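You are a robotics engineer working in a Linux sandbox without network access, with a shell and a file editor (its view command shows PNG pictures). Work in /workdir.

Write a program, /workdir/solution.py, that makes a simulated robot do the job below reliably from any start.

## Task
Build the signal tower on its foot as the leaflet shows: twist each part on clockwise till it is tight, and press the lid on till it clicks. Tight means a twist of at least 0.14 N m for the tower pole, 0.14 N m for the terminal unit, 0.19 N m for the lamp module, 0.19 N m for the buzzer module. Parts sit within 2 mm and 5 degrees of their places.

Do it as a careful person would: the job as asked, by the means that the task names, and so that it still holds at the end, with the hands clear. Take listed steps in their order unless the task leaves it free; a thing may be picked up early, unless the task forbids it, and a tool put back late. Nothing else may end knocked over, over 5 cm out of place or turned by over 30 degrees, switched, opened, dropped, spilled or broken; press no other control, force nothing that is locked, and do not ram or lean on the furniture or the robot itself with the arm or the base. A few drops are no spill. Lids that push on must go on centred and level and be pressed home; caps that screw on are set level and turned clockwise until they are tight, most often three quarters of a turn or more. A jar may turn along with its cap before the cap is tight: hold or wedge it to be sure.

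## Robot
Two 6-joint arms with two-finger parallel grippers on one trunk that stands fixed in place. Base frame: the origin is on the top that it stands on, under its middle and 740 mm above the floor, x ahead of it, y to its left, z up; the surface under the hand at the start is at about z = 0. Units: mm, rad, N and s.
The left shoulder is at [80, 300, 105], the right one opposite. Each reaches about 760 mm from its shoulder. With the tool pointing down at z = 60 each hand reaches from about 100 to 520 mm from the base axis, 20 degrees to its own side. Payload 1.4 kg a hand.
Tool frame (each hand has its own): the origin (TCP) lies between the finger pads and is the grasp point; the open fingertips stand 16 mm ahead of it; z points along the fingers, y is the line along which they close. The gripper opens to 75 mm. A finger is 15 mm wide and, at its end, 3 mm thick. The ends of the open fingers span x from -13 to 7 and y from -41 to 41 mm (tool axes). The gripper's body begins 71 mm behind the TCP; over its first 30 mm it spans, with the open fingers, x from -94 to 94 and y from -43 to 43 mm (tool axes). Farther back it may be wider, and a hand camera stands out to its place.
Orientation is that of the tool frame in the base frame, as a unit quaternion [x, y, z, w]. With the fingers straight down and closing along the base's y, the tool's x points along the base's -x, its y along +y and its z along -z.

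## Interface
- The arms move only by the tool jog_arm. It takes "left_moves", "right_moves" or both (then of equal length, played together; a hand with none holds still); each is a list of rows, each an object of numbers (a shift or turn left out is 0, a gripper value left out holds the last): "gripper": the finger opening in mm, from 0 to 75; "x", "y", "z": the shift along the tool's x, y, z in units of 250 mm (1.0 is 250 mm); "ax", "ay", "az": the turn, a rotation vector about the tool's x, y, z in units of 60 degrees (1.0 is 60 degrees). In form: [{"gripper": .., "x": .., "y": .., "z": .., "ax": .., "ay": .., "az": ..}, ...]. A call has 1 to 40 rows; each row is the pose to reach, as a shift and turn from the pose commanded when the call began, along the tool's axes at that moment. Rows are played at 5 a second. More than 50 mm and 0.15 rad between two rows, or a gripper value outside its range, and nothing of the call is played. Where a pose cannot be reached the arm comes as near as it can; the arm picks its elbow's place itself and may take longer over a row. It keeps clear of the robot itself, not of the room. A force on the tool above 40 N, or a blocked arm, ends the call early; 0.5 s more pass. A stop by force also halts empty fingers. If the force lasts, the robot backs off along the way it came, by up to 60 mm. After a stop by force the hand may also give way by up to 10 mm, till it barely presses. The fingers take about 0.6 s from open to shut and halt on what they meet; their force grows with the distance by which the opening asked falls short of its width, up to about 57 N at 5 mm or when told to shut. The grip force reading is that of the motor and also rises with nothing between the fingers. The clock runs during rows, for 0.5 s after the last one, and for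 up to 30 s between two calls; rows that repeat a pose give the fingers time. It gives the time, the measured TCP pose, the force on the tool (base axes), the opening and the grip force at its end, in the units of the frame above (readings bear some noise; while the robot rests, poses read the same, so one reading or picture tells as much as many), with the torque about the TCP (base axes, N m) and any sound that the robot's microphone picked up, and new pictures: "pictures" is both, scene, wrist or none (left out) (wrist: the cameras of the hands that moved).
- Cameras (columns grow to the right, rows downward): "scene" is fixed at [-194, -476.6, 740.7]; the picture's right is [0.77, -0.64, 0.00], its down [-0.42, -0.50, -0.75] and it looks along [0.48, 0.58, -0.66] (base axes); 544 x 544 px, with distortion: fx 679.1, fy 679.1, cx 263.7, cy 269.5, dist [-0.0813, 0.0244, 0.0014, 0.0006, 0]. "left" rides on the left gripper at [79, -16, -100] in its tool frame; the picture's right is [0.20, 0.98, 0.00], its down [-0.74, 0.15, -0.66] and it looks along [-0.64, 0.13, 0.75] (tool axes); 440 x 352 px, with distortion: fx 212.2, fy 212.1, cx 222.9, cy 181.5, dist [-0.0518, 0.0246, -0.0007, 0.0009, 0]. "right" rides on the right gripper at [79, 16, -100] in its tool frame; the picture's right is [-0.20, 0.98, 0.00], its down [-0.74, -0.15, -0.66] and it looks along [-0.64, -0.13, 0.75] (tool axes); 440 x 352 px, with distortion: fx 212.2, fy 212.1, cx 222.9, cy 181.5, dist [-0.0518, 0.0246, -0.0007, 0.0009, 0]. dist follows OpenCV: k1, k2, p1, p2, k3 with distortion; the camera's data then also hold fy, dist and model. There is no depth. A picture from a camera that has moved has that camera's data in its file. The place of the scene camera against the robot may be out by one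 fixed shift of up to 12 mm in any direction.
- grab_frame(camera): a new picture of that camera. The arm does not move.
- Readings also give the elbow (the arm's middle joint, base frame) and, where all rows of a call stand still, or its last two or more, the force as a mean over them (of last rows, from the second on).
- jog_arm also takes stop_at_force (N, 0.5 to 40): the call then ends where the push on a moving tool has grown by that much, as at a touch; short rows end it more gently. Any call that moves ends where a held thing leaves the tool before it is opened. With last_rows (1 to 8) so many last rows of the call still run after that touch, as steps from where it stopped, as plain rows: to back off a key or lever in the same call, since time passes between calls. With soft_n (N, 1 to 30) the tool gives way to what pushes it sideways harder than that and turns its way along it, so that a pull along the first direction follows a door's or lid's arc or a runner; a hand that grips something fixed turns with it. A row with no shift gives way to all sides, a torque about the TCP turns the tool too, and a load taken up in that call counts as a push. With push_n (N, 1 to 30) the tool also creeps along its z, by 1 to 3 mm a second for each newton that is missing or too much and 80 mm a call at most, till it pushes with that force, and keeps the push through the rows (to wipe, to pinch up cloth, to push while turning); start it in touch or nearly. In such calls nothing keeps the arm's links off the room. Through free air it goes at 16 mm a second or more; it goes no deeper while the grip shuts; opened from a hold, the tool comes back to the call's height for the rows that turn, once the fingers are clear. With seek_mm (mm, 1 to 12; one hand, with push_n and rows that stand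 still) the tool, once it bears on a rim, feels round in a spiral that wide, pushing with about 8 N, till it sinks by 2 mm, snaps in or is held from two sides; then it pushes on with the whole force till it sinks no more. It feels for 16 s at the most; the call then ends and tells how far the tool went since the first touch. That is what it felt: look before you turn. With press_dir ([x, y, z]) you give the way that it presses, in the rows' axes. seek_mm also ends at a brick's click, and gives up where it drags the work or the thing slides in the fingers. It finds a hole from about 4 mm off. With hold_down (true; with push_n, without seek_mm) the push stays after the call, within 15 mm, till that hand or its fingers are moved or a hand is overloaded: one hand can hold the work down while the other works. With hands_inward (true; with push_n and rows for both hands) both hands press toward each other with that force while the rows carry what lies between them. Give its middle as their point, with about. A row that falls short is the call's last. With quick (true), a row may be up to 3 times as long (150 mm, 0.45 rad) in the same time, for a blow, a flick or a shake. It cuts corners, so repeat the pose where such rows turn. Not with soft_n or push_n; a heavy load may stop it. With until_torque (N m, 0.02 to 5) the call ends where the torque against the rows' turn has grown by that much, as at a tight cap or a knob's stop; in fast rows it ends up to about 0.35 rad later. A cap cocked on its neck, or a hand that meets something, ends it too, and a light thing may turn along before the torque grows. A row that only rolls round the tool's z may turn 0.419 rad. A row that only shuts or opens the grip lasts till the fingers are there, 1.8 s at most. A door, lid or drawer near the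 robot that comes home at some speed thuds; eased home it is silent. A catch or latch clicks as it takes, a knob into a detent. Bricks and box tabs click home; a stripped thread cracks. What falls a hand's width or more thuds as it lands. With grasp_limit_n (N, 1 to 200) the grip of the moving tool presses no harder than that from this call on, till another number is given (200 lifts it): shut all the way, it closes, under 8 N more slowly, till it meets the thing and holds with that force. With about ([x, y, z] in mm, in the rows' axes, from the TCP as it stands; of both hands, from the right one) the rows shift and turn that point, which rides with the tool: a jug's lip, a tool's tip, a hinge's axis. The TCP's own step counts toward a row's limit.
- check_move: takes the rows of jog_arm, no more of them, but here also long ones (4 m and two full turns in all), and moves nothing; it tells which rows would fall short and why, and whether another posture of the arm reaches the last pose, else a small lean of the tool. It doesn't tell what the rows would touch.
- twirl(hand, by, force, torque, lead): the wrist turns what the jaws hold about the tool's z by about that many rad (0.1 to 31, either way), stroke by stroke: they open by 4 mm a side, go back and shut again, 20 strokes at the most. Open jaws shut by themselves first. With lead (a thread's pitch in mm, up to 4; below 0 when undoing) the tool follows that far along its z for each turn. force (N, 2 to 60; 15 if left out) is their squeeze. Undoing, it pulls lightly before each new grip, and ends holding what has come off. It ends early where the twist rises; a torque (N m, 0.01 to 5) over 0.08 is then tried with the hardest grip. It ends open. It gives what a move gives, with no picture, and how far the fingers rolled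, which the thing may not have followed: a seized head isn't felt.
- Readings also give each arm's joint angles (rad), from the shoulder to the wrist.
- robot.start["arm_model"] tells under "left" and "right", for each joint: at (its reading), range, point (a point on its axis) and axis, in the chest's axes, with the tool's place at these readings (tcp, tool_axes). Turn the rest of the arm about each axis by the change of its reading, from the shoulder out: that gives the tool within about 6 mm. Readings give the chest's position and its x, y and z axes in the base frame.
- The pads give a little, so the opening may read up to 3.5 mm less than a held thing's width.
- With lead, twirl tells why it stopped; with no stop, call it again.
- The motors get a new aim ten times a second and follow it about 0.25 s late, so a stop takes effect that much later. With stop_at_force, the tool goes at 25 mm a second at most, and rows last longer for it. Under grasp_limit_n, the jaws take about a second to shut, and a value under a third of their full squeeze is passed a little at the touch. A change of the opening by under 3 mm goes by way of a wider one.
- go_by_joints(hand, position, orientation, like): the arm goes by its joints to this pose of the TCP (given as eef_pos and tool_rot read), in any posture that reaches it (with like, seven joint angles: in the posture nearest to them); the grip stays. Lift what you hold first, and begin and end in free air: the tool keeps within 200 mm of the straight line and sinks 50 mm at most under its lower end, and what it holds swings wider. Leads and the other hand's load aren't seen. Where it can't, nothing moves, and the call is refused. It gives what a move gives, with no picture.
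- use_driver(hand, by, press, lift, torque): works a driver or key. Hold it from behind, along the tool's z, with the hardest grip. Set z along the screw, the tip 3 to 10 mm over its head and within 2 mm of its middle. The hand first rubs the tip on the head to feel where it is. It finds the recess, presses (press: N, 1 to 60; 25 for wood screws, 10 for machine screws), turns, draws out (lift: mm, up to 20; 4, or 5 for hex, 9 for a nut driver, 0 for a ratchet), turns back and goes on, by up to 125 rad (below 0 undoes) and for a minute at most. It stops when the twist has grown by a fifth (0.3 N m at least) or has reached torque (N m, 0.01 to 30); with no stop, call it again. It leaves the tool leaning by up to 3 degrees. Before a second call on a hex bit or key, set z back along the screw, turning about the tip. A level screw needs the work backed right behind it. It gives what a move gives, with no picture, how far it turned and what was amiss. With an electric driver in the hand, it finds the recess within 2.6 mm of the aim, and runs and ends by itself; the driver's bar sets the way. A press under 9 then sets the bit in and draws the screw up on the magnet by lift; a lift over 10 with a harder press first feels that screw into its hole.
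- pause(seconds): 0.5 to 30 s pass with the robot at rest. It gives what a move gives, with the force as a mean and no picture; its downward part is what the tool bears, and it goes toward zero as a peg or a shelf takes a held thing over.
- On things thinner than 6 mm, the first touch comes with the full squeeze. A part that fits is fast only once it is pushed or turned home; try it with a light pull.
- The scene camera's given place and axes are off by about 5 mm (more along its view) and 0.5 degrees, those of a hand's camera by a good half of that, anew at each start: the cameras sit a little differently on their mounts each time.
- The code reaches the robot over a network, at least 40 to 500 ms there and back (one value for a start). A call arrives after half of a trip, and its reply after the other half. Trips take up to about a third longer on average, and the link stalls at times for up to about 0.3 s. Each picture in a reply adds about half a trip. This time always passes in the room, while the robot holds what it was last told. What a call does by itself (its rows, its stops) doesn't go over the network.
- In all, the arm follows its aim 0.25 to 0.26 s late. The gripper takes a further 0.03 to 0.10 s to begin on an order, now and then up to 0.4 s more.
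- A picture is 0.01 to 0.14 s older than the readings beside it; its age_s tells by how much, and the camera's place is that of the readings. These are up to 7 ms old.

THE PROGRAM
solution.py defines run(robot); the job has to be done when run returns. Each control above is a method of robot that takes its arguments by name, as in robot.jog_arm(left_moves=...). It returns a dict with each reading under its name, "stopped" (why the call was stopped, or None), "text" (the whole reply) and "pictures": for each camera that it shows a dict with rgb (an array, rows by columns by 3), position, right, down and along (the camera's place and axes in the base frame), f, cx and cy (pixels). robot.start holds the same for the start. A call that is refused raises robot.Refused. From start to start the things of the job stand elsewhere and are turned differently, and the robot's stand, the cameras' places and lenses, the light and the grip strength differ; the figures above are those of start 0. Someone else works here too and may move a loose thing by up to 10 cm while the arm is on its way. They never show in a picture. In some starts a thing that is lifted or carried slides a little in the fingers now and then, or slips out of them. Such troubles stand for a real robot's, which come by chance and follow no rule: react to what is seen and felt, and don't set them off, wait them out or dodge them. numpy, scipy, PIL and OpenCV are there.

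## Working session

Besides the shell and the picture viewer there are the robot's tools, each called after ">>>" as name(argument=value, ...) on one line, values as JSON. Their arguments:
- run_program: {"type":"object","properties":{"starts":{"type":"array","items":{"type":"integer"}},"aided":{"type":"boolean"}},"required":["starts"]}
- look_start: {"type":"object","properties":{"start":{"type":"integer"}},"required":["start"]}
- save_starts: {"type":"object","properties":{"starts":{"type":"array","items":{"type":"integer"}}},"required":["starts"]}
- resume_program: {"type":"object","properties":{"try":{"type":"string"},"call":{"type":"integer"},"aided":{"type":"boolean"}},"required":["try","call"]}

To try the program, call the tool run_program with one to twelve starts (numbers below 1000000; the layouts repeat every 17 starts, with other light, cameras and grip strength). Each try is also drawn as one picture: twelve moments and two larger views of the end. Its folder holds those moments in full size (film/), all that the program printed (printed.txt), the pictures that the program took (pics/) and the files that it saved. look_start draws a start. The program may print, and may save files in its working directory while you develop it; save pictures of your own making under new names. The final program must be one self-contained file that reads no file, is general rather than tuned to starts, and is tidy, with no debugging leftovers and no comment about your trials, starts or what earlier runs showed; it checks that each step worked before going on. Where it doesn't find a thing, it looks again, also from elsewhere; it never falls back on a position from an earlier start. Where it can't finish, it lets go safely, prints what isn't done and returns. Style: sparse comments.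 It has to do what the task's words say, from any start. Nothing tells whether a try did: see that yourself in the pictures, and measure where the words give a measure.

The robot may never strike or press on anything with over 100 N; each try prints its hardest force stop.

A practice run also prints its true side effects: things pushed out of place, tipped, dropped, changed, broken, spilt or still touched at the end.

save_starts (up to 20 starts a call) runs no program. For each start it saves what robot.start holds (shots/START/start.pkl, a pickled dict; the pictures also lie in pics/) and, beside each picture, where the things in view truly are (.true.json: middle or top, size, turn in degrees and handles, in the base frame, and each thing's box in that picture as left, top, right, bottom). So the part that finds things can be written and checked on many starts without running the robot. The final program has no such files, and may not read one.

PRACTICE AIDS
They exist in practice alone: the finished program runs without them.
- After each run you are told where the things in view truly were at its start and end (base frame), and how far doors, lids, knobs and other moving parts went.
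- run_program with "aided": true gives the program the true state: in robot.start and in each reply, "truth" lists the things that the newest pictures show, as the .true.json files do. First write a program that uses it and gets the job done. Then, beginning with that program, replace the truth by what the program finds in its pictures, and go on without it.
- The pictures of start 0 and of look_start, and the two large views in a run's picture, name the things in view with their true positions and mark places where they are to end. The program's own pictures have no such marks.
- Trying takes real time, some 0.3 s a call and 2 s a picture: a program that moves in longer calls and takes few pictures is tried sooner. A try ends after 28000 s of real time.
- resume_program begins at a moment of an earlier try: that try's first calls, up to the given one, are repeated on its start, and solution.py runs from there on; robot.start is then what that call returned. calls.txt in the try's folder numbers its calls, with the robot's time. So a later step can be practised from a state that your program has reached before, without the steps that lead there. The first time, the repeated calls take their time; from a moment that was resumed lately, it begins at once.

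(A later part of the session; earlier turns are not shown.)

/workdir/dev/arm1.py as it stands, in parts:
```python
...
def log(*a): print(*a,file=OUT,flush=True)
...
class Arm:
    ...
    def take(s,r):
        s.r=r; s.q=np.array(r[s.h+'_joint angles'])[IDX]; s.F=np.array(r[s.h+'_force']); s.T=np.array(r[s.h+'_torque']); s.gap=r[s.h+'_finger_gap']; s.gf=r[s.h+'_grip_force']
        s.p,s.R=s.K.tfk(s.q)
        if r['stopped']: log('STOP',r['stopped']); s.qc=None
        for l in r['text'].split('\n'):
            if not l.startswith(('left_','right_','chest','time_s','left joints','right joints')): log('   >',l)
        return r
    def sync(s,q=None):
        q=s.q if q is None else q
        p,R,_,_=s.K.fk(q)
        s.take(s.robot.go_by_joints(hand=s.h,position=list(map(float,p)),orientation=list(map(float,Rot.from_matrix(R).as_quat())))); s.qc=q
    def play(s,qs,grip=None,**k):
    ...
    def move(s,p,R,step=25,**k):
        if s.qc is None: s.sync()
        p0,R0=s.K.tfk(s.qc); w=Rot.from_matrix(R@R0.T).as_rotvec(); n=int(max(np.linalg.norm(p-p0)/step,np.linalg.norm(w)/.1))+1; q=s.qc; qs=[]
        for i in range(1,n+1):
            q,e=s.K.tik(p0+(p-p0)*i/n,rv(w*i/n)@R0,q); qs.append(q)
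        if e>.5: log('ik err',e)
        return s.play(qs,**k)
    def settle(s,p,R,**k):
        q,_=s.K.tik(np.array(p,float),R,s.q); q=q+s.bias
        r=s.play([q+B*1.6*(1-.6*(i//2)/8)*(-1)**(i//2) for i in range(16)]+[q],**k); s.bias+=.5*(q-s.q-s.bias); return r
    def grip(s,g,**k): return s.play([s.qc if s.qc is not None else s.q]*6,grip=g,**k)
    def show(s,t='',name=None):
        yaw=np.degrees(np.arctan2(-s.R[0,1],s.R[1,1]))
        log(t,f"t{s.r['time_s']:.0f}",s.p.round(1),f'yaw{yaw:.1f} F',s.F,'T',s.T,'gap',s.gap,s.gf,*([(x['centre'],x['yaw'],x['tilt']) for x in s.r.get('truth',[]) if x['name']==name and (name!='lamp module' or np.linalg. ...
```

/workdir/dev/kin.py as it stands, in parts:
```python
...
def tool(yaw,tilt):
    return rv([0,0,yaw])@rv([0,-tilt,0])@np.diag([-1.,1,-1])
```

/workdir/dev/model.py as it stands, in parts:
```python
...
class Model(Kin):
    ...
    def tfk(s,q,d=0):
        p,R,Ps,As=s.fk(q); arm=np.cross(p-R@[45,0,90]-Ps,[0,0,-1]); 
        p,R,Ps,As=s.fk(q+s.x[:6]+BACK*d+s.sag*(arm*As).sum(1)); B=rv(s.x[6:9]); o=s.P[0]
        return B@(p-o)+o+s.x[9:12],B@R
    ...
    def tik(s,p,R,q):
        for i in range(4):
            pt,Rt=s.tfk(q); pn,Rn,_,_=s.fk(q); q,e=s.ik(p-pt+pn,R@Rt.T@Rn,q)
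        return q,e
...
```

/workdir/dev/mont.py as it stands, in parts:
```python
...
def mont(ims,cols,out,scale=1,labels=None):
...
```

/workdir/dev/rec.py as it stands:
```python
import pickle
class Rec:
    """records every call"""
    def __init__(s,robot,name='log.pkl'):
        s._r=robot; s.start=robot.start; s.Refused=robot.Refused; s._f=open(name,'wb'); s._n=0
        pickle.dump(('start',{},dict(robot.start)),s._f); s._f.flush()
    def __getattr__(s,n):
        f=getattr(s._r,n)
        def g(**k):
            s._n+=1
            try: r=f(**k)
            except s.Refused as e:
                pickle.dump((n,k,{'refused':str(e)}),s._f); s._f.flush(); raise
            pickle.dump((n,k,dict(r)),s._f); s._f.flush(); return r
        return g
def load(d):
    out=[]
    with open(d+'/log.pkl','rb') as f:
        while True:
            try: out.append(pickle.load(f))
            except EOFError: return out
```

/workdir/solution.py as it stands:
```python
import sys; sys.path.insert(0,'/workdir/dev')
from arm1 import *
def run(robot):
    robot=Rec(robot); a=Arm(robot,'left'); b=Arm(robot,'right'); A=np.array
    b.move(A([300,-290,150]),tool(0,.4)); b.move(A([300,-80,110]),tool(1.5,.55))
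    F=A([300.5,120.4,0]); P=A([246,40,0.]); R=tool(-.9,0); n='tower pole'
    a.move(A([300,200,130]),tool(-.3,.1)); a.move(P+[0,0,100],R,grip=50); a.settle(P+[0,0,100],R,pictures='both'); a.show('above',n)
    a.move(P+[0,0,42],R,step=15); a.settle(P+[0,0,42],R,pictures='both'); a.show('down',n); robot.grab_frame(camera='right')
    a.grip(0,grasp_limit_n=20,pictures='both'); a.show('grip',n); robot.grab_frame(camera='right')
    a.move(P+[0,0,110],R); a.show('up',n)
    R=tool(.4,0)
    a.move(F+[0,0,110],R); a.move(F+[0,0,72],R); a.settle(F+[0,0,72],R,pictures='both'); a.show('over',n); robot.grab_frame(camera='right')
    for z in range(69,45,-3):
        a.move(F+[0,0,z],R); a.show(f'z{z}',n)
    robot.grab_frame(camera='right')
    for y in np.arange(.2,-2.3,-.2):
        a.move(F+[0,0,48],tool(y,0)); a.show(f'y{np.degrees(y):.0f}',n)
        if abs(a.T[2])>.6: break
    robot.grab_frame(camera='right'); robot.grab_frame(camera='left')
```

```bash
cd /workdir; cat runs/006_start0/out.txt; cat > dev/pics.py <<'EOF'
import sys; sys.path.insert(0,'/workdir/dev')
from rec import *; from mont import *
import glob
d=glob.glob('/workdir/runs/'+sys.argv[1])[0]; cams=sys.argv[2].split(','); cols=int(sys.argv[3]); sc=float(sys.argv[4]); sel=eval('np.s_['+sys.argv[5]+']') if len(sys.argv)>5 else slice(None)
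ims=[];lab=[]
for i,(n,k,r) in enumerate(load(d)):
    for c,p in r.get('pictures',{}).items():
        if c in cams and i: ims.append((p['rgb'][::-1,::-1,::-1] if c!='scene' else p['rgb'][:,:,::-1]).copy()); lab.append(f'{i} {c}')
ix=np.arange(len(ims))[sel]
mont([ims[i] for i in ix],cols,'/workdir/dev/v.png',sc,[lab[i] for i in ix]); print(len(ims))
EOF
python3 dev/pics.py '006*' left,right 4 0.9
```

```text
   > left hand out of reach, approached as far as the arm can: row 7 (row 7: the arm would meet the other arm; short by 18.0 mm and 0.07 rad)
   > left hand out of reach, approached as far as the arm can: row 1 (row 1: the arm would meet the other arm; short by 4.0 mm and 0.017 rad)
above t12 [249.6  62.5 102.7] yaw-47.5 F [-2.2  4.  -1.8] T [-0.01 -0.05  0.04] gap 50.0 0.2 ([246.0, 40.0, 30.0], 21.0, 0)
   > left hand out of reach, approached as far as the arm can: row 1 (row 1: the arm would meet the other arm; short by 14.0 mm and 0.0 rad)
   > left hand out of reach, approached as far as the arm can: row 1 (row 1: the arm would meet the other arm; short by 15.0 mm and 0.035 rad)
down t13 [249.6  62.5 102.7] yaw-47.5 F [-3.3  3.3 -1.4] T [-0.03 -0.04  0.04] gap 50.0 0.1 ([246.0, 40.0, 30.0], 21.0, 0)
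grip t18 [250.1  61.9 103. ] yaw-47.5 F [-2.4  3.3 -1.2] T [-0.02 -0.03  0.  ] gap 0.0 9.1 ([246.0, 40.0, 30.0], 21.0, 0)
up t19 [251.   63.7 165.2] yaw-47.0 F [-0.8  0.7 -2.3] T [-0.06 -0.01  0.  ] gap 0.0 10.1 ([246.0, 40.0, 30.0], 21.0, 0)
over t28 [302.5 135.8 103.8] yaw24.3 F [0. 1. 0.] T [ 0.   -0.03 -0.01] gap 0.0 9.3 ([246.0, 40.0, 30.0], 21.0, 0)
z69 t29 [296.4 153.8 122.2] yaw27.1 F [-0.2  0.4 -2.7] T [-0.04 -0.02 -0.03] gap 0.0 9.4 ([246.0, 40.0, 30.0], 21.0, 0)
z66 t30 [296.3 155.1 122.3] yaw27.6 F [ 0.8 -1.  -0.7] T [-0.01 -0.04 -0.07] gap 0.0 9.5 ([246.0, 40.0, 30.0], 21.0, 0)
z63 t30 [295.8 155.3 121.9] yaw27.6 F [ 1.7 -1.4  0.8] T [ 0.04  0.01 -0.01] gap 0.0 9.4 ([246.0, 40.0, 30.0], 21.0, 0)
z60 t31 [297.1 154.7 120.9] yaw27.6 F [ 2.6 -2.1  1.9] T [ 0.04  0.05 -0.05] gap 0.0 9.4 ([246.0, 40.0, 30.0], 21.0, 0)
z57 t32 [297.5 154.5 118.6] yaw27.6 F [ 3.3 -2.2  1.8] T [ 0.03  0.03 -0.04] gap 0.0 9.4 ([246.0, 40.0, 30.0], 21.0, 0)
z54 t33 [297.4 154.5 115.6] yaw27.7 F [ 3.4 -1.9  2.5] T [ 0.01  0.03 -0.01] gap 0.0 9.5 ([246.0, 40.0, 30.0], 21.0, 0)
z51 t34 [298.  154.2 113.2] yaw27.7 F [ 3.1 -0.6  1.8] T [ 0.07  0.05 -0.03] gap 0.0 9.6 ([246.0, 40.0, 30.0], 21.0, 0)
z48 t34 [298.4 154.6 110.7] yaw27.8 F [ 3.2 -1.7  1.5] T [ 0.04  0.05 -0.05] gap 0.0 9.5 ([246.0, 40.0, 30.0], 21.0, 0)
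y11 t36 [295.5 158.4 109.3] yaw19.5 F [-3.3  2.  -2.1] T [0.   0.02 0.  ] gap 0.0 9.4 ([246.0, 40.0, 30.0], 21.0, 0)
y0 t37 [294.8 157.8 108.8] yaw7.4 F [-3.2  2.6 -1.6] T [ 0.   -0.02  0.04] gap 0.0 10.1 ([246.0, 40.0, 30.0], 21.0, 0)
y-11 t38 [294.7 158.1 108.8] yaw-3.6 F [-3.3  3.2 -1.6] T [ 0.   -0.01  0.06] gap 0.0 9.8 ([246.0, 40.0, 30.0], 21.0, 0)
y-23 t39 [295.7 157.6 108.9] yaw-15.5 F [-3.3  1.7 -2.1] T [-0.02  0.    0.06] gap 0.0 9.7 ([246.0, 40.0, 30.0], 21.0, 0)
y-34 t40 [296.2 157.6 108.6] yaw-26.4 F [-3.9  2.8 -2.7] T [-0.02  0.01  0.03] gap 0.0 9.6 ([246.0, 40.0, 30.0], 21.0, 0)
y-46 t41 [296.2 157.6 108.6] yaw-38.3 F [-2.7  2.  -2. ] T [-0.04  0.01  0.03] gap 0.0 9.6 ([246.0, 40.0, 30.0], 21.0, 0)
y-57 t42 [297.7 156.8 108.8] yaw-49.2 F [-1.1  0.9 -0.4] T [0.   0.02 0.03] gap 0.0 9.2 ([246.0, 40.0, 30.0], 21.0, 0)
y-69 t43 [300.  154.2 109.2] yaw-61.3 F [ 2.6 -1.1  0.6] T [0.01 0.01 0.04] gap 0.0 9.5 ([246.0, 40.0, 30.0], 21.0, 0)
y-80 t44 [299.7 155.6 107. ] yaw-72.4 F [ 4.3 -1.7  2. ] T [0.01 0.   0.04] gap 0.0 9.7 ([246.0, 40.0, 30.0], 21.0, 0)
y-92 t45 [299.8 156.3 108.1] yaw-84.1 F [ 4.5 -1.7  1.6] T [0.03 0.07 0.05] gap 0.0 9.8 ([246.0, 40.0, 30.0], 21.0, 0)
y-103 t46 [299.3 156.5 108.7] yaw-95.2 F [ 3.7 -1.6  1.8] T [0.02 0.03 0.02] gap 0.0 9.6 ([246.0, 40.0, 30.0], 21.0, 0)
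y-115 t48 [298.8 157.3 108.3] yaw-106.9 F [ 3.3 -1.4  2.6] T [0.02 0.02 0.03] gap 0.0 9.4 ([246.0, 40.0, 30.0], 21.0, 0)
y-126 t48 [299.2 156.5 109.1] yaw-117.9 F [ 3.1 -1.5  1.1] T [ 0.06 -0.01  0.02] gap 0.0 9.9 ([246.0, 40.0, 30.0], 21.0, 0)
10
```

View /workdir/dev/v.png

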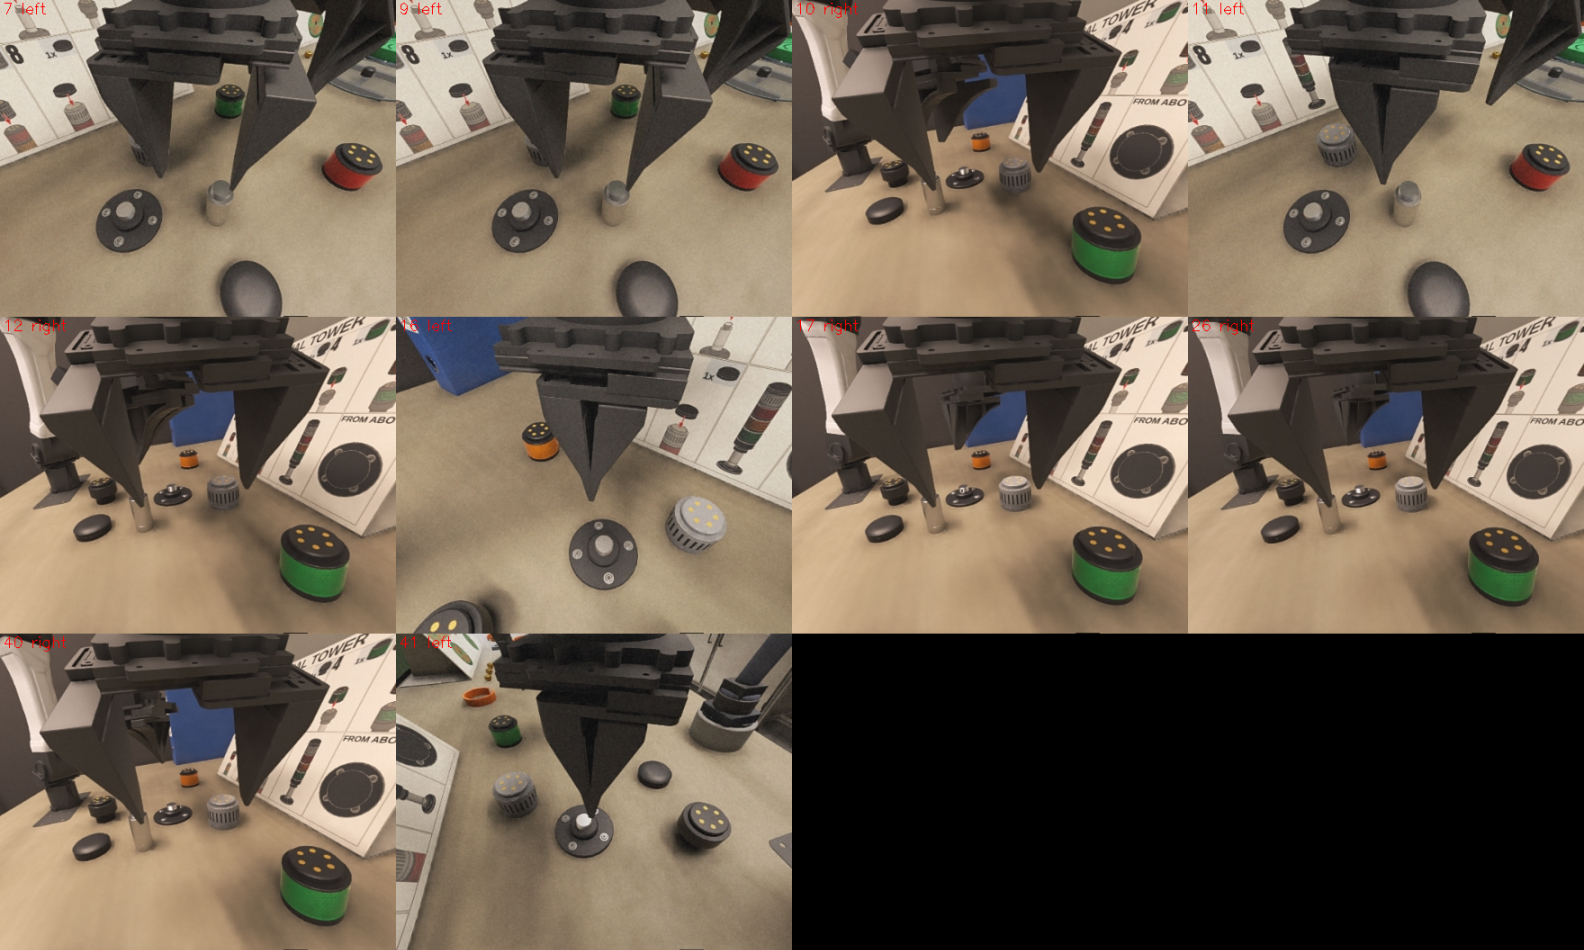

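```bash
cd /workdir; sed -i "s/log('   >',l)/log('   >',l); s.qc=None if 'out of reach' in l else s.qc/" dev/arm1.py; sed -i 's/A(\[300,-80,110\]),tool(1.5,.55)/A([340,-170,120]),tool(1.5,.55)/' solution.py
```

```text
(no output)
```

>>> run_program(starts=[0], aided=true)

```text
start 0: the program ran to its end; ended at 54 s after 41 calls; force stops 0; side effects: tw pole is still touched; picture: runs/007_start0/film.png
truly, at the start (base frame, mm): tower pole middle [246.0, 40.0, 30.0], turned 21.0 degrees; terminal unit middle [174.0, 167.0, 21.0], turned 10.0 degrees; lamp module middle [388.0, -105.0, 21.0], turned -7.0 degrees; lamp module middle [374.0, 284.0, 21.0], turned -103.0 degrees; lamp module middle [191.0, -132.0, 21.0], turned 40.0 degrees; buzzer module middle [374.0, 54.0, 21.0], turned -136.0 degrees; tower lid middle [173.0, 64.0, 8.0], turned 167.0 degrees; small maze ring middle [456.0, -311.0, 9.0], turned -30.0 degrees; brass nut middle [445.0, -450.0, 8.0], turned -90.0 degrees; clear cover middle [295.0, -430.0, 22.0], turned -70.0 degrees; cover rest middle [295.0, -430.0, 6.0], turned -90.0 degrees; leaflet middle [569.0, 120.0, 133.0], turned -90.0 degrees; ring binder middle [530.0, 620.0, 159.0], turned -90.0 degrees; leaflet middle [591.0, -680.0, 133.0], turned -90.0 degrees
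truly, at the end (base frame, mm): tower pole middle [300.0, 120.0, 48.0], turned -49.0 degrees; terminal unit middle [174.0, 167.0, 21.0], turned 10.0 degrees; lamp module middle [388.0, -105.0, 21.0], turned -7.0 degrees; lamp module middle [374.0, 284.0, 21.0], turned -103.0 degrees; lamp module middle [191.0, -132.0, 21.0], turned 40.0 degrees; buzzer module middle [374.0, 54.0, 21.0], turned -136.0 degrees; tower lid middle [173.0, 64.0, 8.0], turned 167.0 degrees; small maze ring middle [456.0, -311.0, 9.0], turned -30.0 degrees; leaflet middle [569.0, 120.0, 133.0], turned -90.0 degrees; clear cover middle [295.0, -430.0, 22.0], turned -70.0 degrees; cover rest middle [295.0, -430.0, 6.0], turned -90.0 degrees; brass nut middle [445.0, -450.0, 8.0], turned -90.0 degrees
```

```bash
cd /workdir; cat runs/007_start0/out.txt; python3 dev/pics.py '007*' left 5 0.7
```

```text
above t15 [245.9  41.2 100.3] yaw-51.4 F [-0.6  1.7 -0.3] T [ 0.04 -0.02  0.01] gap 50.0 0.2 ([246.0, 40.0, 30.0], 21.0, 0)
down t20 [247.1  39.   43.4] yaw-51.4 F [-0.3 -1.   0.4] T [0.01 0.03 0.02] gap 50.0 0.0 ([246.0, 40.0, 30.0], 21.0, 0)
grip t24 [246.6  38.6  43.4] yaw-51.5 F [ 0.  -0.7  0.3] T [0.01 0.01 0.01] gap 23.9 16.8 ([247.0, 40.0, 30.0], 21.0, 0)
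up t25 [248.3  36.5  97.2] yaw-51.3 F [ 0.2  0.3 -1.4] T [-0.03 -0.08  0.01] gap 23.9 17.0 ([249.0, 37.0, 83.0], 21.0, 1)
over t34 [301.  119.6  71.2] yaw22.8 F [-0.2  0.2 -0.6] T [-0.01  0.07  0.04] gap 23.9 16.9 ([300.0, 120.0, 57.0], 95.0, 1)
z69 t34 [301.4 120.1  71.2] yaw22.9 F [ 0.7 -1.9  0.7] T [0.   0.03 0.  ] gap 23.9 16.7 ([300.0, 120.0, 57.0], 95.0, 1)
z66 t35 [301.  120.3  69.3] yaw22.9 F [ 0.7 -1.3  1.8] T [0.02 0.04 0.  ] gap 23.9 16.8 ([300.0, 120.0, 55.0], 95.0, 1)
z63 t36 [301.  120.3  67. ] yaw22.9 F [ 1.  -0.1  1.1] T [0.03 0.03 0.  ] gap 23.9 16.8 ([300.0, 120.0, 53.0], 95.0, 0)
z60 t37 [301.1 120.2  64.2] yaw22.9 F [ 0.7 -1.2  1.5] T [0.05 0.05 0.  ] gap 23.9 16.6 ([301.0, 120.0, 51.0], 95.0, 0)
z57 t38 [301.2 120.2  62.4] yaw22.9 F [ 0.5 -1.1  2.6] T [ 0.01 -0.07  0.03] gap 23.9 17.1 ([300.0, 120.0, 48.0], 95.0, 0)
z54 t38 [301.1 120.3  61.9] yaw22.9 F [ 2.8 -0.6  6.7] T [ 0.03  0.02 -0.01] gap 23.9 16.3 ([300.0, 120.0, 48.0], 95.0, 0)
z51 t39 [300.7 119.8  61.9] yaw22.8 F [ 2.6 -1.1  8.3] T [ 0.07  0.   -0.02] gap 23.9 16.4 ([300.0, 120.0, 48.0], 95.0, 0)
z48 t40 [301.1 120.3  61.9] yaw22.9 F [ 1.7 -0.7 10. ] T [ 0.09  0.02 -0.02] gap 23.9 16.5 ([300.0, 120.0, 48.0], 95.0, 0)
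y11 t41 [300.5 119.5  60.9] yaw14.4 F [-2.   0.9  7.7] T [0.3  0.23 0.09] gap 24.0 16.8 ([300.0, 120.0, 48.0], 88.0, 0)
y0 t42 [300.4 119.5  61. ] yaw2.5 F [-1.9  1.5  6.4] T [0.23 0.16 0.08] gap 24.1 17.9 ([300.0, 120.0, 48.0], 76.0, 0)
y-11 t43 [299.9 119.   60.9] yaw-8.8 F [-2.8  1.8  7. ] T [0.18 0.09 0.05] gap 24.1 17.4 ([300.0, 120.0, 48.0], 64.0, 0)
y-23 t44 [300.4 118.4  61.1] yaw-20.5 F [-1.7  1.1  5.3] T [0.15 0.11 0.05] gap 24.0 17.2 ([300.0, 120.0, 48.0], 53.0, 0)
y-34 t45 [299.8 118.6  60.7] yaw-31.6 F [-2.9  1.3  7. ] T [0.18 0.07 0.07] gap 24.0 16.4 ([300.0, 120.0, 48.0], 42.0, 0)
y-46 t47 [299.8 118.1  60.8] yaw-43.6 F [-3.   0.5  6.1] T [ 0.05 -0.03  0.08] gap 23.9 16.4 ([300.0, 120.0, 48.0], 30.0, 0)
y-57 t48 [299.6 117.8  60.6] yaw-54.6 F [-2.5  1.3  5.8] T [-0.05 -0.02  0.09] gap 23.9 16.1 ([300.0, 120.0, 48.0], 19.0, 0)
y-69 t49 [299.2 117.9  60.5] yaw-66.6 F [ 0.9 -1.4  7.4] T [-0.03 -0.01  0.06] gap 23.9 16.5 ([300.0, 120.0, 48.0], 7.0, 0)
y-80 t50 [299.7 117.7  60.7] yaw-77.7 F [ 1.1 -2.7  9.8] T [0.09 0.06 0.08] gap 23.9 16.3 ([300.0, 120.0, 48.0], -3.0, 0)
y-92 t51 [299.4 118.2  60.4] yaw-89.4 F [ 0.3 -2.8  9.5] T [0.04 0.06 0.06] gap 23.9 15.7 ([300.0, 120.0, 48.0], -15.0, 0)
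y-103 t52 [298.8 118.4  60.4] yaw-100.5 F [-0.5 -3.  10.6] T [0.01 0.05 0.07] gap 23.9 15.7 ([300.0, 120.0, 48.0], -26.0, 0)
y-115 t53 [298.9 119.   60. ] yaw-112.3 F [-0.9 -2.2  9.5] T [-0.01 -0.01  0.11] gap 23.9 16.6 ([300.0, 120.0, 48.0], -37.0, 0)
y-126 t54 [298.5 119.4  60.2] yaw-123.4 F [ 1.2 -3.1  8.9] T [0.13 0.12 0.12] gap 23.9 16.5 ([300.0, 120.0, 48.0], -48.0, 0)
5
```

View /workdir/dev/v.png

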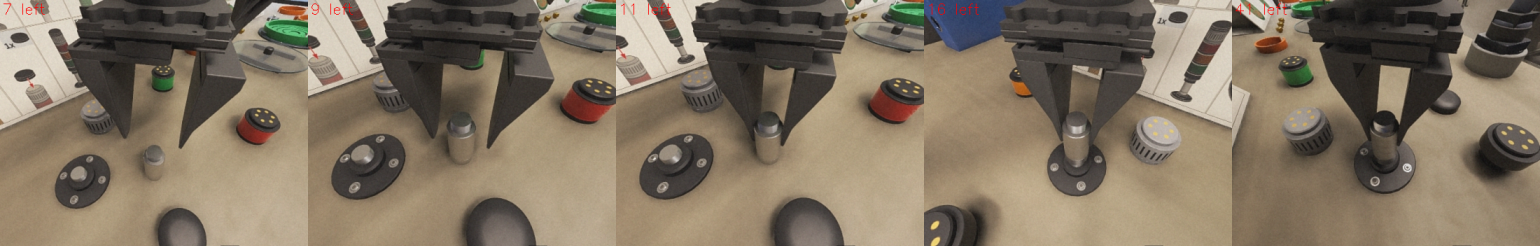

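```bash
cd /workdir; cat > solution.py <<'EOF'
import sys; sys.path.insert(0,'/workdir/dev')
from arm1 import *
def run(robot):
    a=Arm(robot,'left'); A=np.array
    F=A([300.3,120.2,0]); n='tower pole'
    for k in range(7):
        a.grip(45); a.move(F+[0,0,60],tool(1.1,0)); a.settle(F+[0,0,58],tool(1.1,0)); a.grip(0,grasp_limit_n=30); a.show('regrip',n)
        for y in np.arange(.6,-2.5,-.5):
            a.move(F+[0,0,52],tool(y,0)); t=[x for x in a.r['truth'] if x['name']==n][0]
            log(f"  y{np.degrees(y):.0f}",f"hand {np.degrees(np.arctan2(-a.R[0,1],a.R[1,1])):.0f} z{a.p[2]:.1f}",'Tz',a.T[2],'Fz',a.F[2],t['yaw'],t['foot_top_z'])
            if abs(a.T[2])>.45: return
EOF
```

```text
(no output)
```

>>> resume_program(try="007_start0", call=40, aided=true)

```text
start 0: the program crashed; ended at 54 s after 0 calls; force stops 0; side effects: tw pole is still touched; picture: runs/008_start0/film.png
truly, at the start (base frame, mm): tower pole middle [246.0, 40.0, 30.0], turned 21.0 degrees; terminal unit middle [174.0, 167.0, 21.0], turned 10.0 degrees; lamp module middle [388.0, -105.0, 21.0], turned -7.0 degrees; lamp module middle [374.0, 284.0, 21.0], turned -103.0 degrees; lamp module middle [191.0, -132.0, 21.0], turned 40.0 degrees; buzzer module middle [374.0, 54.0, 21.0], turned -136.0 degrees; tower lid middle [173.0, 64.0, 8.0], turned 167.0 degrees; small maze ring middle [456.0, -311.0, 9.0], turned -30.0 degrees; brass nut middle [445.0, -450.0, 8.0], turned -90.0 degrees; clear cover middle [295.0, -430.0, 22.0], turned -70.0 degrees; cover rest middle [295.0, -430.0, 6.0], turned -90.0 degrees; leaflet middle [569.0, 120.0, 133.0], turned -90.0 degrees; ring binder middle [530.0, 620.0, 159.0], turned -90.0 degrees; leaflet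 middle [591.0, -680.0, 133.0], turned -90.0 degrees
truly, at the end (base frame, mm): tower pole middle [300.0, 120.0, 48.0], turned -49.0 degrees; terminal unit middle [174.0, 167.0, 21.0], turned 10.0 degrees; lamp module middle [388.0, -105.0, 21.0], turned -7.0 degrees; lamp module middle [374.0, 284.0, 21.0], turned -103.0 degrees; lamp module middle [191.0, -132.0, 21.0], turned 40.0 degrees; buzzer module middle [374.0, 54.0, 21.0], turned -136.0 degrees; tower lid middle [173.0, 64.0, 8.0], turned 167.0 degrees; small maze ring middle [456.0, -311.0, 9.0], turned -30.0 degrees; leaflet middle [569.0, 120.0, 133.0], turned -90.0 degrees; clear cover middle [295.0, -430.0, 22.0], turned -70.0 degrees; cover rest middle [295.0, -430.0, 6.0], turned -90.0 degrees
Traceback (most recent call last):
  File "solution.py", line 4, in run
    a=Arm(robot,'left'); A=np.array
  File "/workdir/dev/arm1.py", line 12, in __init__
    s.take(robot.start); s.qc=None; s.bias=np.array([-1,-3,-2,0,-1,0])*1e-3
    ~~~~~~^^^^^^^^^^^^^
  File "/workdir/dev/arm1.py", line 18, in take
    if not l.startswith(('left_','right_','chest','time_s','left joints','right joints')): log('   >',l); s.qc=None if 'out of reach' in l else s.qc
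                                                                                                                                                ^^^^
AttributeError: 'Arm' object has no attribute 'qc'. Did you mean: 'q'?
```

```bash
cd /workdir; ls runs; cat runs/008*/out.txt
```

```text
002_start0
003_start0
003_start1
003_start6
004_start0
005_start0
006_start0
007_start0
008_start0
   > taken
```

```bash
cd /workdir; sed -i "s/s.take(robot.start); s.qc=None;/s.qc=None; s.take(robot.start);/" dev/arm1.py
```

```text
(no output)
```

>>> resume_program(try="007_start0", call=40, aided=true)

```text
start 0: the program crashed; ended at 105 s after 17 calls; force stops 1, the hardest at 40 N; side effects: none; picture: runs/009_start0/film.png
truly, at the start (base frame, mm): tower pole middle [246.0, 40.0, 30.0], turned 21.0 degrees; terminal unit middle [174.0, 167.0, 21.0], turned 10.0 degrees; lamp module middle [388.0, -105.0, 21.0], turned -7.0 degrees; lamp module middle [374.0, 284.0, 21.0], turned -103.0 degrees; lamp module middle [191.0, -132.0, 21.0], turned 40.0 degrees; buzzer module middle [374.0, 54.0, 21.0], turned -136.0 degrees; tower lid middle [173.0, 64.0, 8.0], turned 167.0 degrees; small maze ring middle [456.0, -311.0, 9.0], turned -30.0 degrees; brass nut middle [445.0, -450.0, 8.0], turned -90.0 degrees; clear cover middle [295.0, -430.0, 22.0], turned -70.0 degrees; cover rest middle [295.0, -430.0, 6.0], turned -90.0 degrees; leaflet middle [569.0, 120.0, 133.0], turned -90.0 degrees; ring binder middle [530.0, 620.0, 159.0], turned -90.0 degrees; leaflet middle [591.0, -680.0, 133.0], turned -90.0 degrees
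truly, at the end (base frame, mm): tower pole middle [300.0, 120.0, 47.0], turned -150.0 degrees; terminal unit middle [174.0, 167.0, 21.0], turned 10.0 degrees; lamp module middle [388.0, -105.0, 21.0], turned -7.0 degrees; lamp module middle [374.0, 284.0, 21.0], turned -103.0 degrees; lamp module middle [191.0, -132.0, 21.0], turned 40.0 degrees; buzzer module middle [374.0, 54.0, 21.0], turned -136.0 degrees; tower lid middle [173.0, 64.0, 8.0], turned 167.0 degrees; small maze ring middle [456.0, -311.0, 9.0], turned -30.0 degrees; leaflet middle [569.0, 120.0, 133.0], turned -90.0 degrees; clear cover middle [295.0, -430.0, 22.0], turned -70.0 degrees; cover rest middle [295.0, -430.0, 6.0], turned -90.0 degrees; brass nut middle [445.0, -450.0, 8.0], turned -90.0 degrees
Traceback (most recent call last):
  File "solution.py", line 7, in run
    a.grip(45); a.move(F+[0,0,60],tool(1.1,0)); a.settle(F+[0,0,58],tool(1.1,0)); a.grip(0,grasp_limit_n=30); a.show('regrip',n)
                                                ~~~~~~~~^^^^^^^^^^^^^^^^^^^^^^^^
  File "/workdir/dev/arm1.py", line 43, in settle
    r=s.play([q+B*1.6*(1-.6*(i//2)/8)*(-1)**(i//2) for i in range(16)]+[q],**k); s.bias+=.5*(q-s.q-s.bias); return r
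  File "/workdir/dev/arm1.py", line 33, in play
    return s.take(s.robot.jog_arm(**{s.h+'_moves':rows},**k))
                  ~~~~~~~~~~~~~~~^^^^^^^^^^^^^^^^^^^^^^^^^^^
Refused: row 1 steps farther than a row can; nothing moved
```

```bash
cd /workdir; cat runs/009*/out.txt
```

```text
   > taken
ik err 511.97304668832663
STOP stopped in row 1 (left hand): the held thing left the tool; the commanded pose is now the measured one
   > stopped in row 1 (left hand): the held thing left the tool; the commanded pose is now the measured one
regrip t71 [262.5 201.5  65.6] yaw-154.5 F [ 0.2 -0.3  0.1] T [ 0.04  0.02 -0.07] gap 0.0 0.0 ([300.0, 120.0, 48.0], -38.0, 0)
ik err 615.1306663110508
  y34 hand -153 z60.4 Tz -0.01 Fz 1.2 -38.0 [18.0, 77.0]
  y6 hand 3 z57.8 Tz 0.02 Fz 1.7 -63.0 [18.0, 77.0]
  y-23 hand -20 z57.4 Tz 0.09 Fz 1.8 -78.0 [18.0, 77.0]
  y-52 hand -49 z56.8 Tz 0.1 Fz 0.3 -108.0 [18.0, 77.0]
  y-80 hand -78 z56.5 Tz 0.07 Fz 2.3 -161.0 [18.0, 77.0]
  y-109 hand -106 z56.2 Tz 0.07 Fz 1.8 175.0 [18.0, 77.0]
  y-138 hand -136 z56.1 Tz 0.08 Fz 1.6 175.0 [18.0, 77.0]
ik err 511.9730460541373
STOP stopped in row 28 (left hand): the force on the tool passed its limit at 40 N (the readings are from after the stop); the commanded pose is now the measured one
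   > stops so far: 1, the hardest at 40 N
   > stopped in row 28 (left hand): the force on the tool passed its limit at 40 N (the readings are from after the stop); the commanded pose is now the measured one
   > stops so far: 1, the hardest at 40 N
```

```bash
cd /workdir; cat >> dev/arm1.py <<'EOF'
    def pose(s,q):
        p,R=s.K.tfk(q); az=(-1 if s.h=='left' else 1)*q[0]; yaw=np.arctan2(-R[0,1],R[1,1]); yaw=az+(yaw-az+np.pi)%(2*np.pi)-np.pi
        return np.r_[p,yaw,np.arctan2(-R[2,0],-R[2,2])]
    def path(s,v,step=25,astep=.1):
        if s.qc is None: s.sync()
        v=np.array(v,float); v0=s.pose(s.qc); n=int(max(np.linalg.norm((v-v0)[:3])/step,np.linalg.norm((v-v0)[3:])/astep))+1; q=s.qc; qs=[]
        for i in range(1,n+1):
            w=v0+(v-v0)*i/n; q,e=s.K.tik(w[:3],tool(*w[3:]),q); qs.append(q)
            assert e<15,(e,w)
        if e>.5: log('ik err',e)
        return qs
    def go(s,v,step=25,astep=.1,**k): 
        qs=s.path(v,step,astep)
        while len(qs)>40: s.play(qs[:40],grip=k.get('grip')); qs=qs[40:]
        return s.play(qs,**k)
    def at(s,v,step=25,**k): s.go(v,step); return s.settle(np.array(v[:3],float),tool(*v[3:]),**k)
    def line(s,t,name,near=None):
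        x=min([x for x in s.r['truth'] if x['name']==name],key=lambda x:np.linalg.norm(x['centre']-s.p)); v=s.pose(s.q)
        log(t,f"hand {np.degrees(v[3]):.0f} {v[:3].round(1)} Tz {s.T[2]} F {s.F} g{s.gap}|",x['centre'],x['yaw'],x['tilt'])
EOF
cat > solution.py <<'EOF'
import sys; sys.path.insert(0,'/workdir/dev')
from arm1 import *
def run(robot):
    a=Arm(robot,'left'); F=[300.3,120.2]; n='tower pole'
    for k in range(7):
        a.grip(45); a.at([*F,58,1.1,0]); a.grip(0,grasp_limit_n=30); a.line('regrip',n)
        for y in np.arange(.6,-2.5,-.5):
            a.go([*F,52,y,0]); a.line(f'{np.degrees(y):.0f}',n)
            if abs(a.T[2])>.45: return
EOF
```

```text
(no output)
```

>>> resume_program(try="007_start0", call=40, aided=true)

```text
start 0: the program ran to its end; ended at 220 s after 62 calls; force stops 0; side effects: tw pole is still touched; picture: runs/010_start0/film.png
truly, at the start (base frame, mm): tower pole middle [246.0, 40.0, 30.0], turned 21.0 degrees; terminal unit middle [174.0, 167.0, 21.0], turned 10.0 degrees; lamp module middle [388.0, -105.0, 21.0], turned -7.0 degrees; lamp module middle [374.0, 284.0, 21.0], turned -103.0 degrees; lamp module middle [191.0, -132.0, 21.0], turned 40.0 degrees; buzzer module middle [374.0, 54.0, 21.0], turned -136.0 degrees; tower lid middle [173.0, 64.0, 8.0], turned 167.0 degrees; small maze ring middle [456.0, -311.0, 9.0], turned -30.0 degrees; brass nut middle [445.0, -450.0, 8.0], turned -90.0 degrees; clear cover middle [295.0, -430.0, 22.0], turned -70.0 degrees; cover rest middle [295.0, -430.0, 6.0], turned -90.0 degrees; leaflet middle [569.0, 120.0, 133.0], turned -90.0 degrees; ring binder middle [530.0, 620.0, 159.0], turned -90.0 degrees; leaflet middle [591.0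, -680.0, 133.0], turned -90.0 degrees
truly, at the end (base frame, mm): tower pole middle [300.0, 120.0, 44.0], turned 95.0 degrees; terminal unit middle [174.0, 167.0, 21.0], turned 10.0 degrees; lamp module middle [388.0, -105.0, 21.0], turned -7.0 degrees; lamp module middle [374.0, 284.0, 21.0], turned -103.0 degrees; lamp module middle [191.0, -132.0, 21.0], turned 40.0 degrees; buzzer module middle [374.0, 54.0, 21.0], turned -136.0 degrees; tower lid middle [173.0, 64.0, 8.0], turned 167.0 degrees; small maze ring middle [456.0, -311.0, 9.0], turned -30.0 degrees; leaflet middle [569.0, 120.0, 133.0], turned -90.0 degrees; clear cover middle [295.0, -430.0, 22.0], turned -70.0 degrees; cover rest middle [295.0, -430.0, 6.0], turned -90.0 degrees; brass nut middle [445.0, -450.0, 8.0], turned -90.0 degrees
```

```bash
cd /workdir; cat runs/010*/out.txt
```

```text
   > taken
regrip hand 63 [299.8 120.7  59.5] Tz 0.03 F [-0.2  0.3  0.1] g23.9| [300.0, 120.0, 48.0] -49.0 0
34 hand 37 [300.1 119.6  58.6] Tz 0.06 F [0.2 1.1 3.4] g23.9| [300.0, 120.0, 48.0] -75.0 0
6 hand 8 [299.7 119.2  57.9] Tz 0.03 F [-3.3  1.1  3.3] g23.9| [300.0, 120.0, 47.0] -104.0 0
-23 hand -21 [299.4 118.8  57.7] Tz 0.02 F [-2.8  2.1  1.7] g23.9| [300.0, 120.0, 47.0] -133.0 0
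-52 hand -49 [299.4 118.   57.8] Tz 0.1 F [-2.4  0.8  0.6] g23.9| [300.0, 120.0, 47.0] -162.0 0
-80 hand -78 [299.1 117.4  58.2] Tz 0.02 F [ 2.4 -2.1  5. ] g23.9| [300.0, 120.0, 47.0] 170.0 0
-109 hand -106 [299.2 118.3  57.9] Tz 0.05 F [ 0.  -2.1  6.2] g23.9| [300.0, 120.0, 47.0] 142.0 0
-138 hand -135 [298.4 119.6  57.8] Tz 0.04 F [-0.7 -2.1  4.8] g23.9| [300.0, 120.0, 47.0] 112.0 0
regrip hand 63 [300.3 120.5  57.7] Tz -0.01 F [-0.6  0.9 -0.1] g23.8| [300.0, 120.0, 47.0] 111.0 0
34 hand 37 [299.5 120.2  56.5] Tz 0.06 F [-1.5  0.7  1.9] g23.8| [300.0, 120.0, 47.0] 86.0 0
6 hand 9 [299.9 118.8  56.7] Tz 0.07 F [-1.2  2.   2.6] g23.9| [300.0, 120.0, 47.0] 57.0 0
-23 hand -20 [299.8 118.4  56.5] Tz 0.06 F [-3.8  2.2  0.7] g23.9| [300.0, 120.0, 46.0] 28.0 0
-52 hand -49 [299.4 118.5  56.3] Tz 0.06 F [-2.9  2.   1.7] g23.8| [300.0, 120.0, 46.0] 0.0 0
-80 hand -77 [299.1 118.5  56.5] Tz 0.06 F [ 2.5 -2.9  5.3] g23.8| [300.0, 120.0, 46.0] -28.0 0
-109 hand -106 [299.1 118.6  56.4] Tz 0.11 F [ 0.5 -2.1  4.4] g23.8| [300.0, 120.0, 46.0] -57.0 0
-138 hand -136 [298.9 119.6  56.3] Tz 0.08 F [ 0.8 -2.1  3.3] g23.8| [300.0, 120.0, 46.0] -87.0 0
regrip hand 63 [299.5 120.3  58.9] Tz 0.03 F [-1.1 -0.6  1.5] g23.6| [300.0, 120.0, 46.0] -87.0 0
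34 hand 37 [299.3 119.7  57.8] Tz 0.06 F [-1.3  1.   2.1] g23.6| [300.0, 120.0, 46.0] -113.0 0
6 hand 8 [299.3 119.7  57.4] Tz 0.05 F [-3.7  1.6  2.9] g23.6| [300.0, 120.0, 46.0] -141.0 0
-23 hand -20 [299.5 119.   57.2] Tz 0.1 F [-2.4  2.9  2.7] g23.6| [300.0, 120.0, 46.0] -170.0 0
-52 hand -49 [299.1 118.7  57.1] Tz 0.04 F [-1.7  1.9  0.6] g23.6| [300.0, 120.0, 46.0] 162.0 0
-80 hand -77 [299.8 118.4  57.6] Tz 0.06 F [ 0.  -1.5  5.6] g23.6| [300.0, 120.0, 45.0] 134.0 0
-109 hand -106 [299.  118.6  57.4] Tz 0.05 F [ 0.3 -3.1  4.6] g23.6| [300.0, 120.0, 45.0] 105.0 0
-138 hand -135 [298.7 119.3  57.8] Tz 0.05 F [ 1.  -2.6  5. ] g23.6| [300.0, 120.0, 45.0] 76.0 0
regrip hand 63 [299.2 119.5  56.7] Tz 0.03 F [ 0.  -0.4  0. ] g23.6| [300.0, 120.0, 45.0] 75.0 0
34 hand 37 [299.2 119.2  56. ] Tz 0.04 F [-2.7  0.9  2.1] g23.6| [300.0, 120.0, 45.0] 49.0 0
6 hand 9 [299.1 119.3  55.1] Tz 0.06 F [-1.8  1.3  1.7] g23.6| [300.0, 120.0, 45.0] 20.0 0
-23 hand -20 [299.2 118.9  55.1] Tz 0.04 F [-3.4  3.1  0.6] g23.6| [300.0, 120.0, 45.0] -9.0 0
-52 hand -49 [298.7 118.9  55.1] Tz 0.06 F [-2.7  0.8 -0.1] g23.6| [300.0, 120.0, 45.0] -38.0 0
-80 hand -77 [299.4 118.7  55.3] Tz 0.07 F [ 2.3 -1.5  4.4] g23.6| [300.0, 120.0, 45.0] -65.0 0
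-109 hand -106 [299.2 118.9  55.7] Tz 0.07 F [ 0.8 -2.6  4.1] g23.6| [300.0, 120.0, 44.0] -94.0 0
-138 hand -135 [299.3 120.   55. ] Tz 0.09 F [ 0.9 -2.7  4.4] g23.6| [300.0, 120.0, 44.0] -124.0 0
regrip hand 63 [299.9 120.   57.6] Tz 0.0 F [-1.   0.6  0.6] g23.6| [300.0, 120.0, 44.0] -125.0 0
34 hand 37 [299.4 119.4  56.5] Tz 0.04 F [-1.3  0.7  3.1] g23.6| [300.0, 120.0, 44.0] -150.0 0
6 hand 8 [299.2 119.   56.1] Tz 0.06 F [-2.   1.1  2.5] g23.6| [300.0, 120.0, 44.0] -179.0 0
-23 hand -20 [298.7 118.9  56. ] Tz 0.07 F [-3.6  1.1  1.9] g23.6| [300.0, 120.0, 44.0] 152.0 0
-52 hand -49 [299.1 118.9  56.4] Tz 0.04 F [-1.9  0.8 -0.3] g23.6| [300.0, 120.0, 44.0] 123.0 0
-80 hand -76 [299.2 118.3  56.4] Tz 0.27 F [ 2.5 -3.1  5.1] g23.6| [300.0, 120.0, 44.0] 96.0 0
-109 hand -104 [298.6 119.9  55.7] Tz 0.37 F [ 0.3 -3.3  5.3] g23.9| [300.0, 120.0, 44.0] 95.0 0
-138 hand -134 [302.1 122.7  55.6] Tz 0.23 F [ 1.7 -1.2  3.8] g23.9| [300.0, 120.0, 44.0] 95.0 0
regrip hand 63 [299.4 120.4  58.8] Tz 0.0 F [0.1 0.8 0.2] g23.6| [300.0, 120.0, 44.0] 95.0 0
34 hand 38 [298.8 119.7  57.6] Tz 0.32 F [-3.5  1.6  2.1] g23.6| [300.0, 120.0, 44.0] 95.0 0
6 hand 11 [299.5 119.5  57.8] Tz 0.48 F [-2.8  1.6  3.3] g23.9| [300.0, 120.0, 44.0] 95.0 0
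```

```bash
cd /workdir; tail -2 runs/010_start0/calls.txt; cat > solution.py <<'EOF'
import sys; sys.path.insert(0,'/workdir/dev')
from arm1 import *
def run(robot):
    robot=Rec(robot); a=Arm(robot,'left'); F=[300.3,120.2]; n='terminal unit'; P=[174,167]
    a.grip(75); a.go([*F,120,0,0]); a.at([*P,90,-.8,0],pictures='wrist'); a.at([*P,28,-.8,0]); a.grip(0,grasp_limit_n=15,pictures='wrist'); a.line('grip',n)
    a.go([*P,125,-.8,0]); a.go([*F,125,1.1,0]); a.at([*F,105,1.1,0],pictures='wrist'); a.line('over',n)
    for z in range(101,83,-3): a.go([*F,z,1.1,0]); a.line(f'z{z}',n)
    done=False
    for k in range(8):
        if k: a.grip(70); a.at([*F,93,1.1,0]); a.grip(0,grasp_limit_n=15); a.line('regrip',n)
        for y in (0,-1.2,-2.4):
            a.go([*F,87,y,0]); a.line(f'{np.degrees(y):.0f}',n)
            if abs(a.T[2])>.2: done=True; break
        if done: break
    log('calls',robot._n)
    for g in (10,20,40,200):
        a.grip(70); a.at([*F,92,0,0]); a.grip(0,grasp_limit_n=g); a.line(f'regrip {g} {a.gf}',n)
        for y in (-.1,-.2,-.3,-.5):
            a.go([*F,90,y,0]); a.line(f'{np.degrees(y):.0f}',n)
EOF
```

```text
101 218.3 s jog_arm
102 220.1 s jog_arm
```

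>>> resume_program(try="010_start0", call=102, aided=true)

```text
start 0: the program ran to its end; ended at 451 s after 87 calls; force stops 0; side effects: tw terminal is still touched; picture: runs/011_start0/film.png
truly, at the start (base frame, mm): tower pole middle [246.0, 40.0, 30.0], turned 21.0 degrees; terminal unit middle [174.0, 167.0, 21.0], turned 10.0 degrees; lamp module middle [388.0, -105.0, 21.0], turned -7.0 degrees; lamp module middle [374.0, 284.0, 21.0], turned -103.0 degrees; lamp module middle [191.0, -132.0, 21.0], turned 40.0 degrees; buzzer module middle [374.0, 54.0, 21.0], turned -136.0 degrees; tower lid middle [173.0, 64.0, 8.0], turned 167.0 degrees; small maze ring middle [456.0, -311.0, 9.0], turned -30.0 degrees; brass nut middle [445.0, -450.0, 8.0], turned -90.0 degrees; clear cover middle [295.0, -430.0, 22.0], turned -70.0 degrees; cover rest middle [295.0, -430.0, 6.0], turned -90.0 degrees; leaflet middle [569.0, 120.0, 133.0], turned -90.0 degrees; ring binder middle [530.0, 620.0, 159.0], turned -90.0 degrees; leaflet middle [591.0, -680.0, 133.0], turned -90.0 degrees
truly, at the end (base frame, mm): tower pole middle [300.0, 120.0, 44.0], turned 95.0 degrees; terminal unit middle [300.0, 120.0, 85.0], turned 119.0 degrees; lamp module middle [388.0, -105.0, 21.0], turned -7.0 degrees; lamp module middle [374.0, 284.0, 21.0], turned -103.0 degrees; lamp module middle [191.0, -132.0, 21.0], turned 40.0 degrees; buzzer module middle [374.0, 54.0, 21.0], turned -136.0 degrees; tower lid middle [173.0, 64.0, 8.0], turned 167.0 degrees; small maze ring middle [456.0, -311.0, 9.0], turned -30.0 degrees; leaflet middle [569.0, 120.0, 133.0], turned -90.0 degrees; clear cover middle [295.0, -430.0, 22.0], turned -70.0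 degrees; cover rest middle [295.0, -430.0, 6.0], turned -90.0 degrees
```

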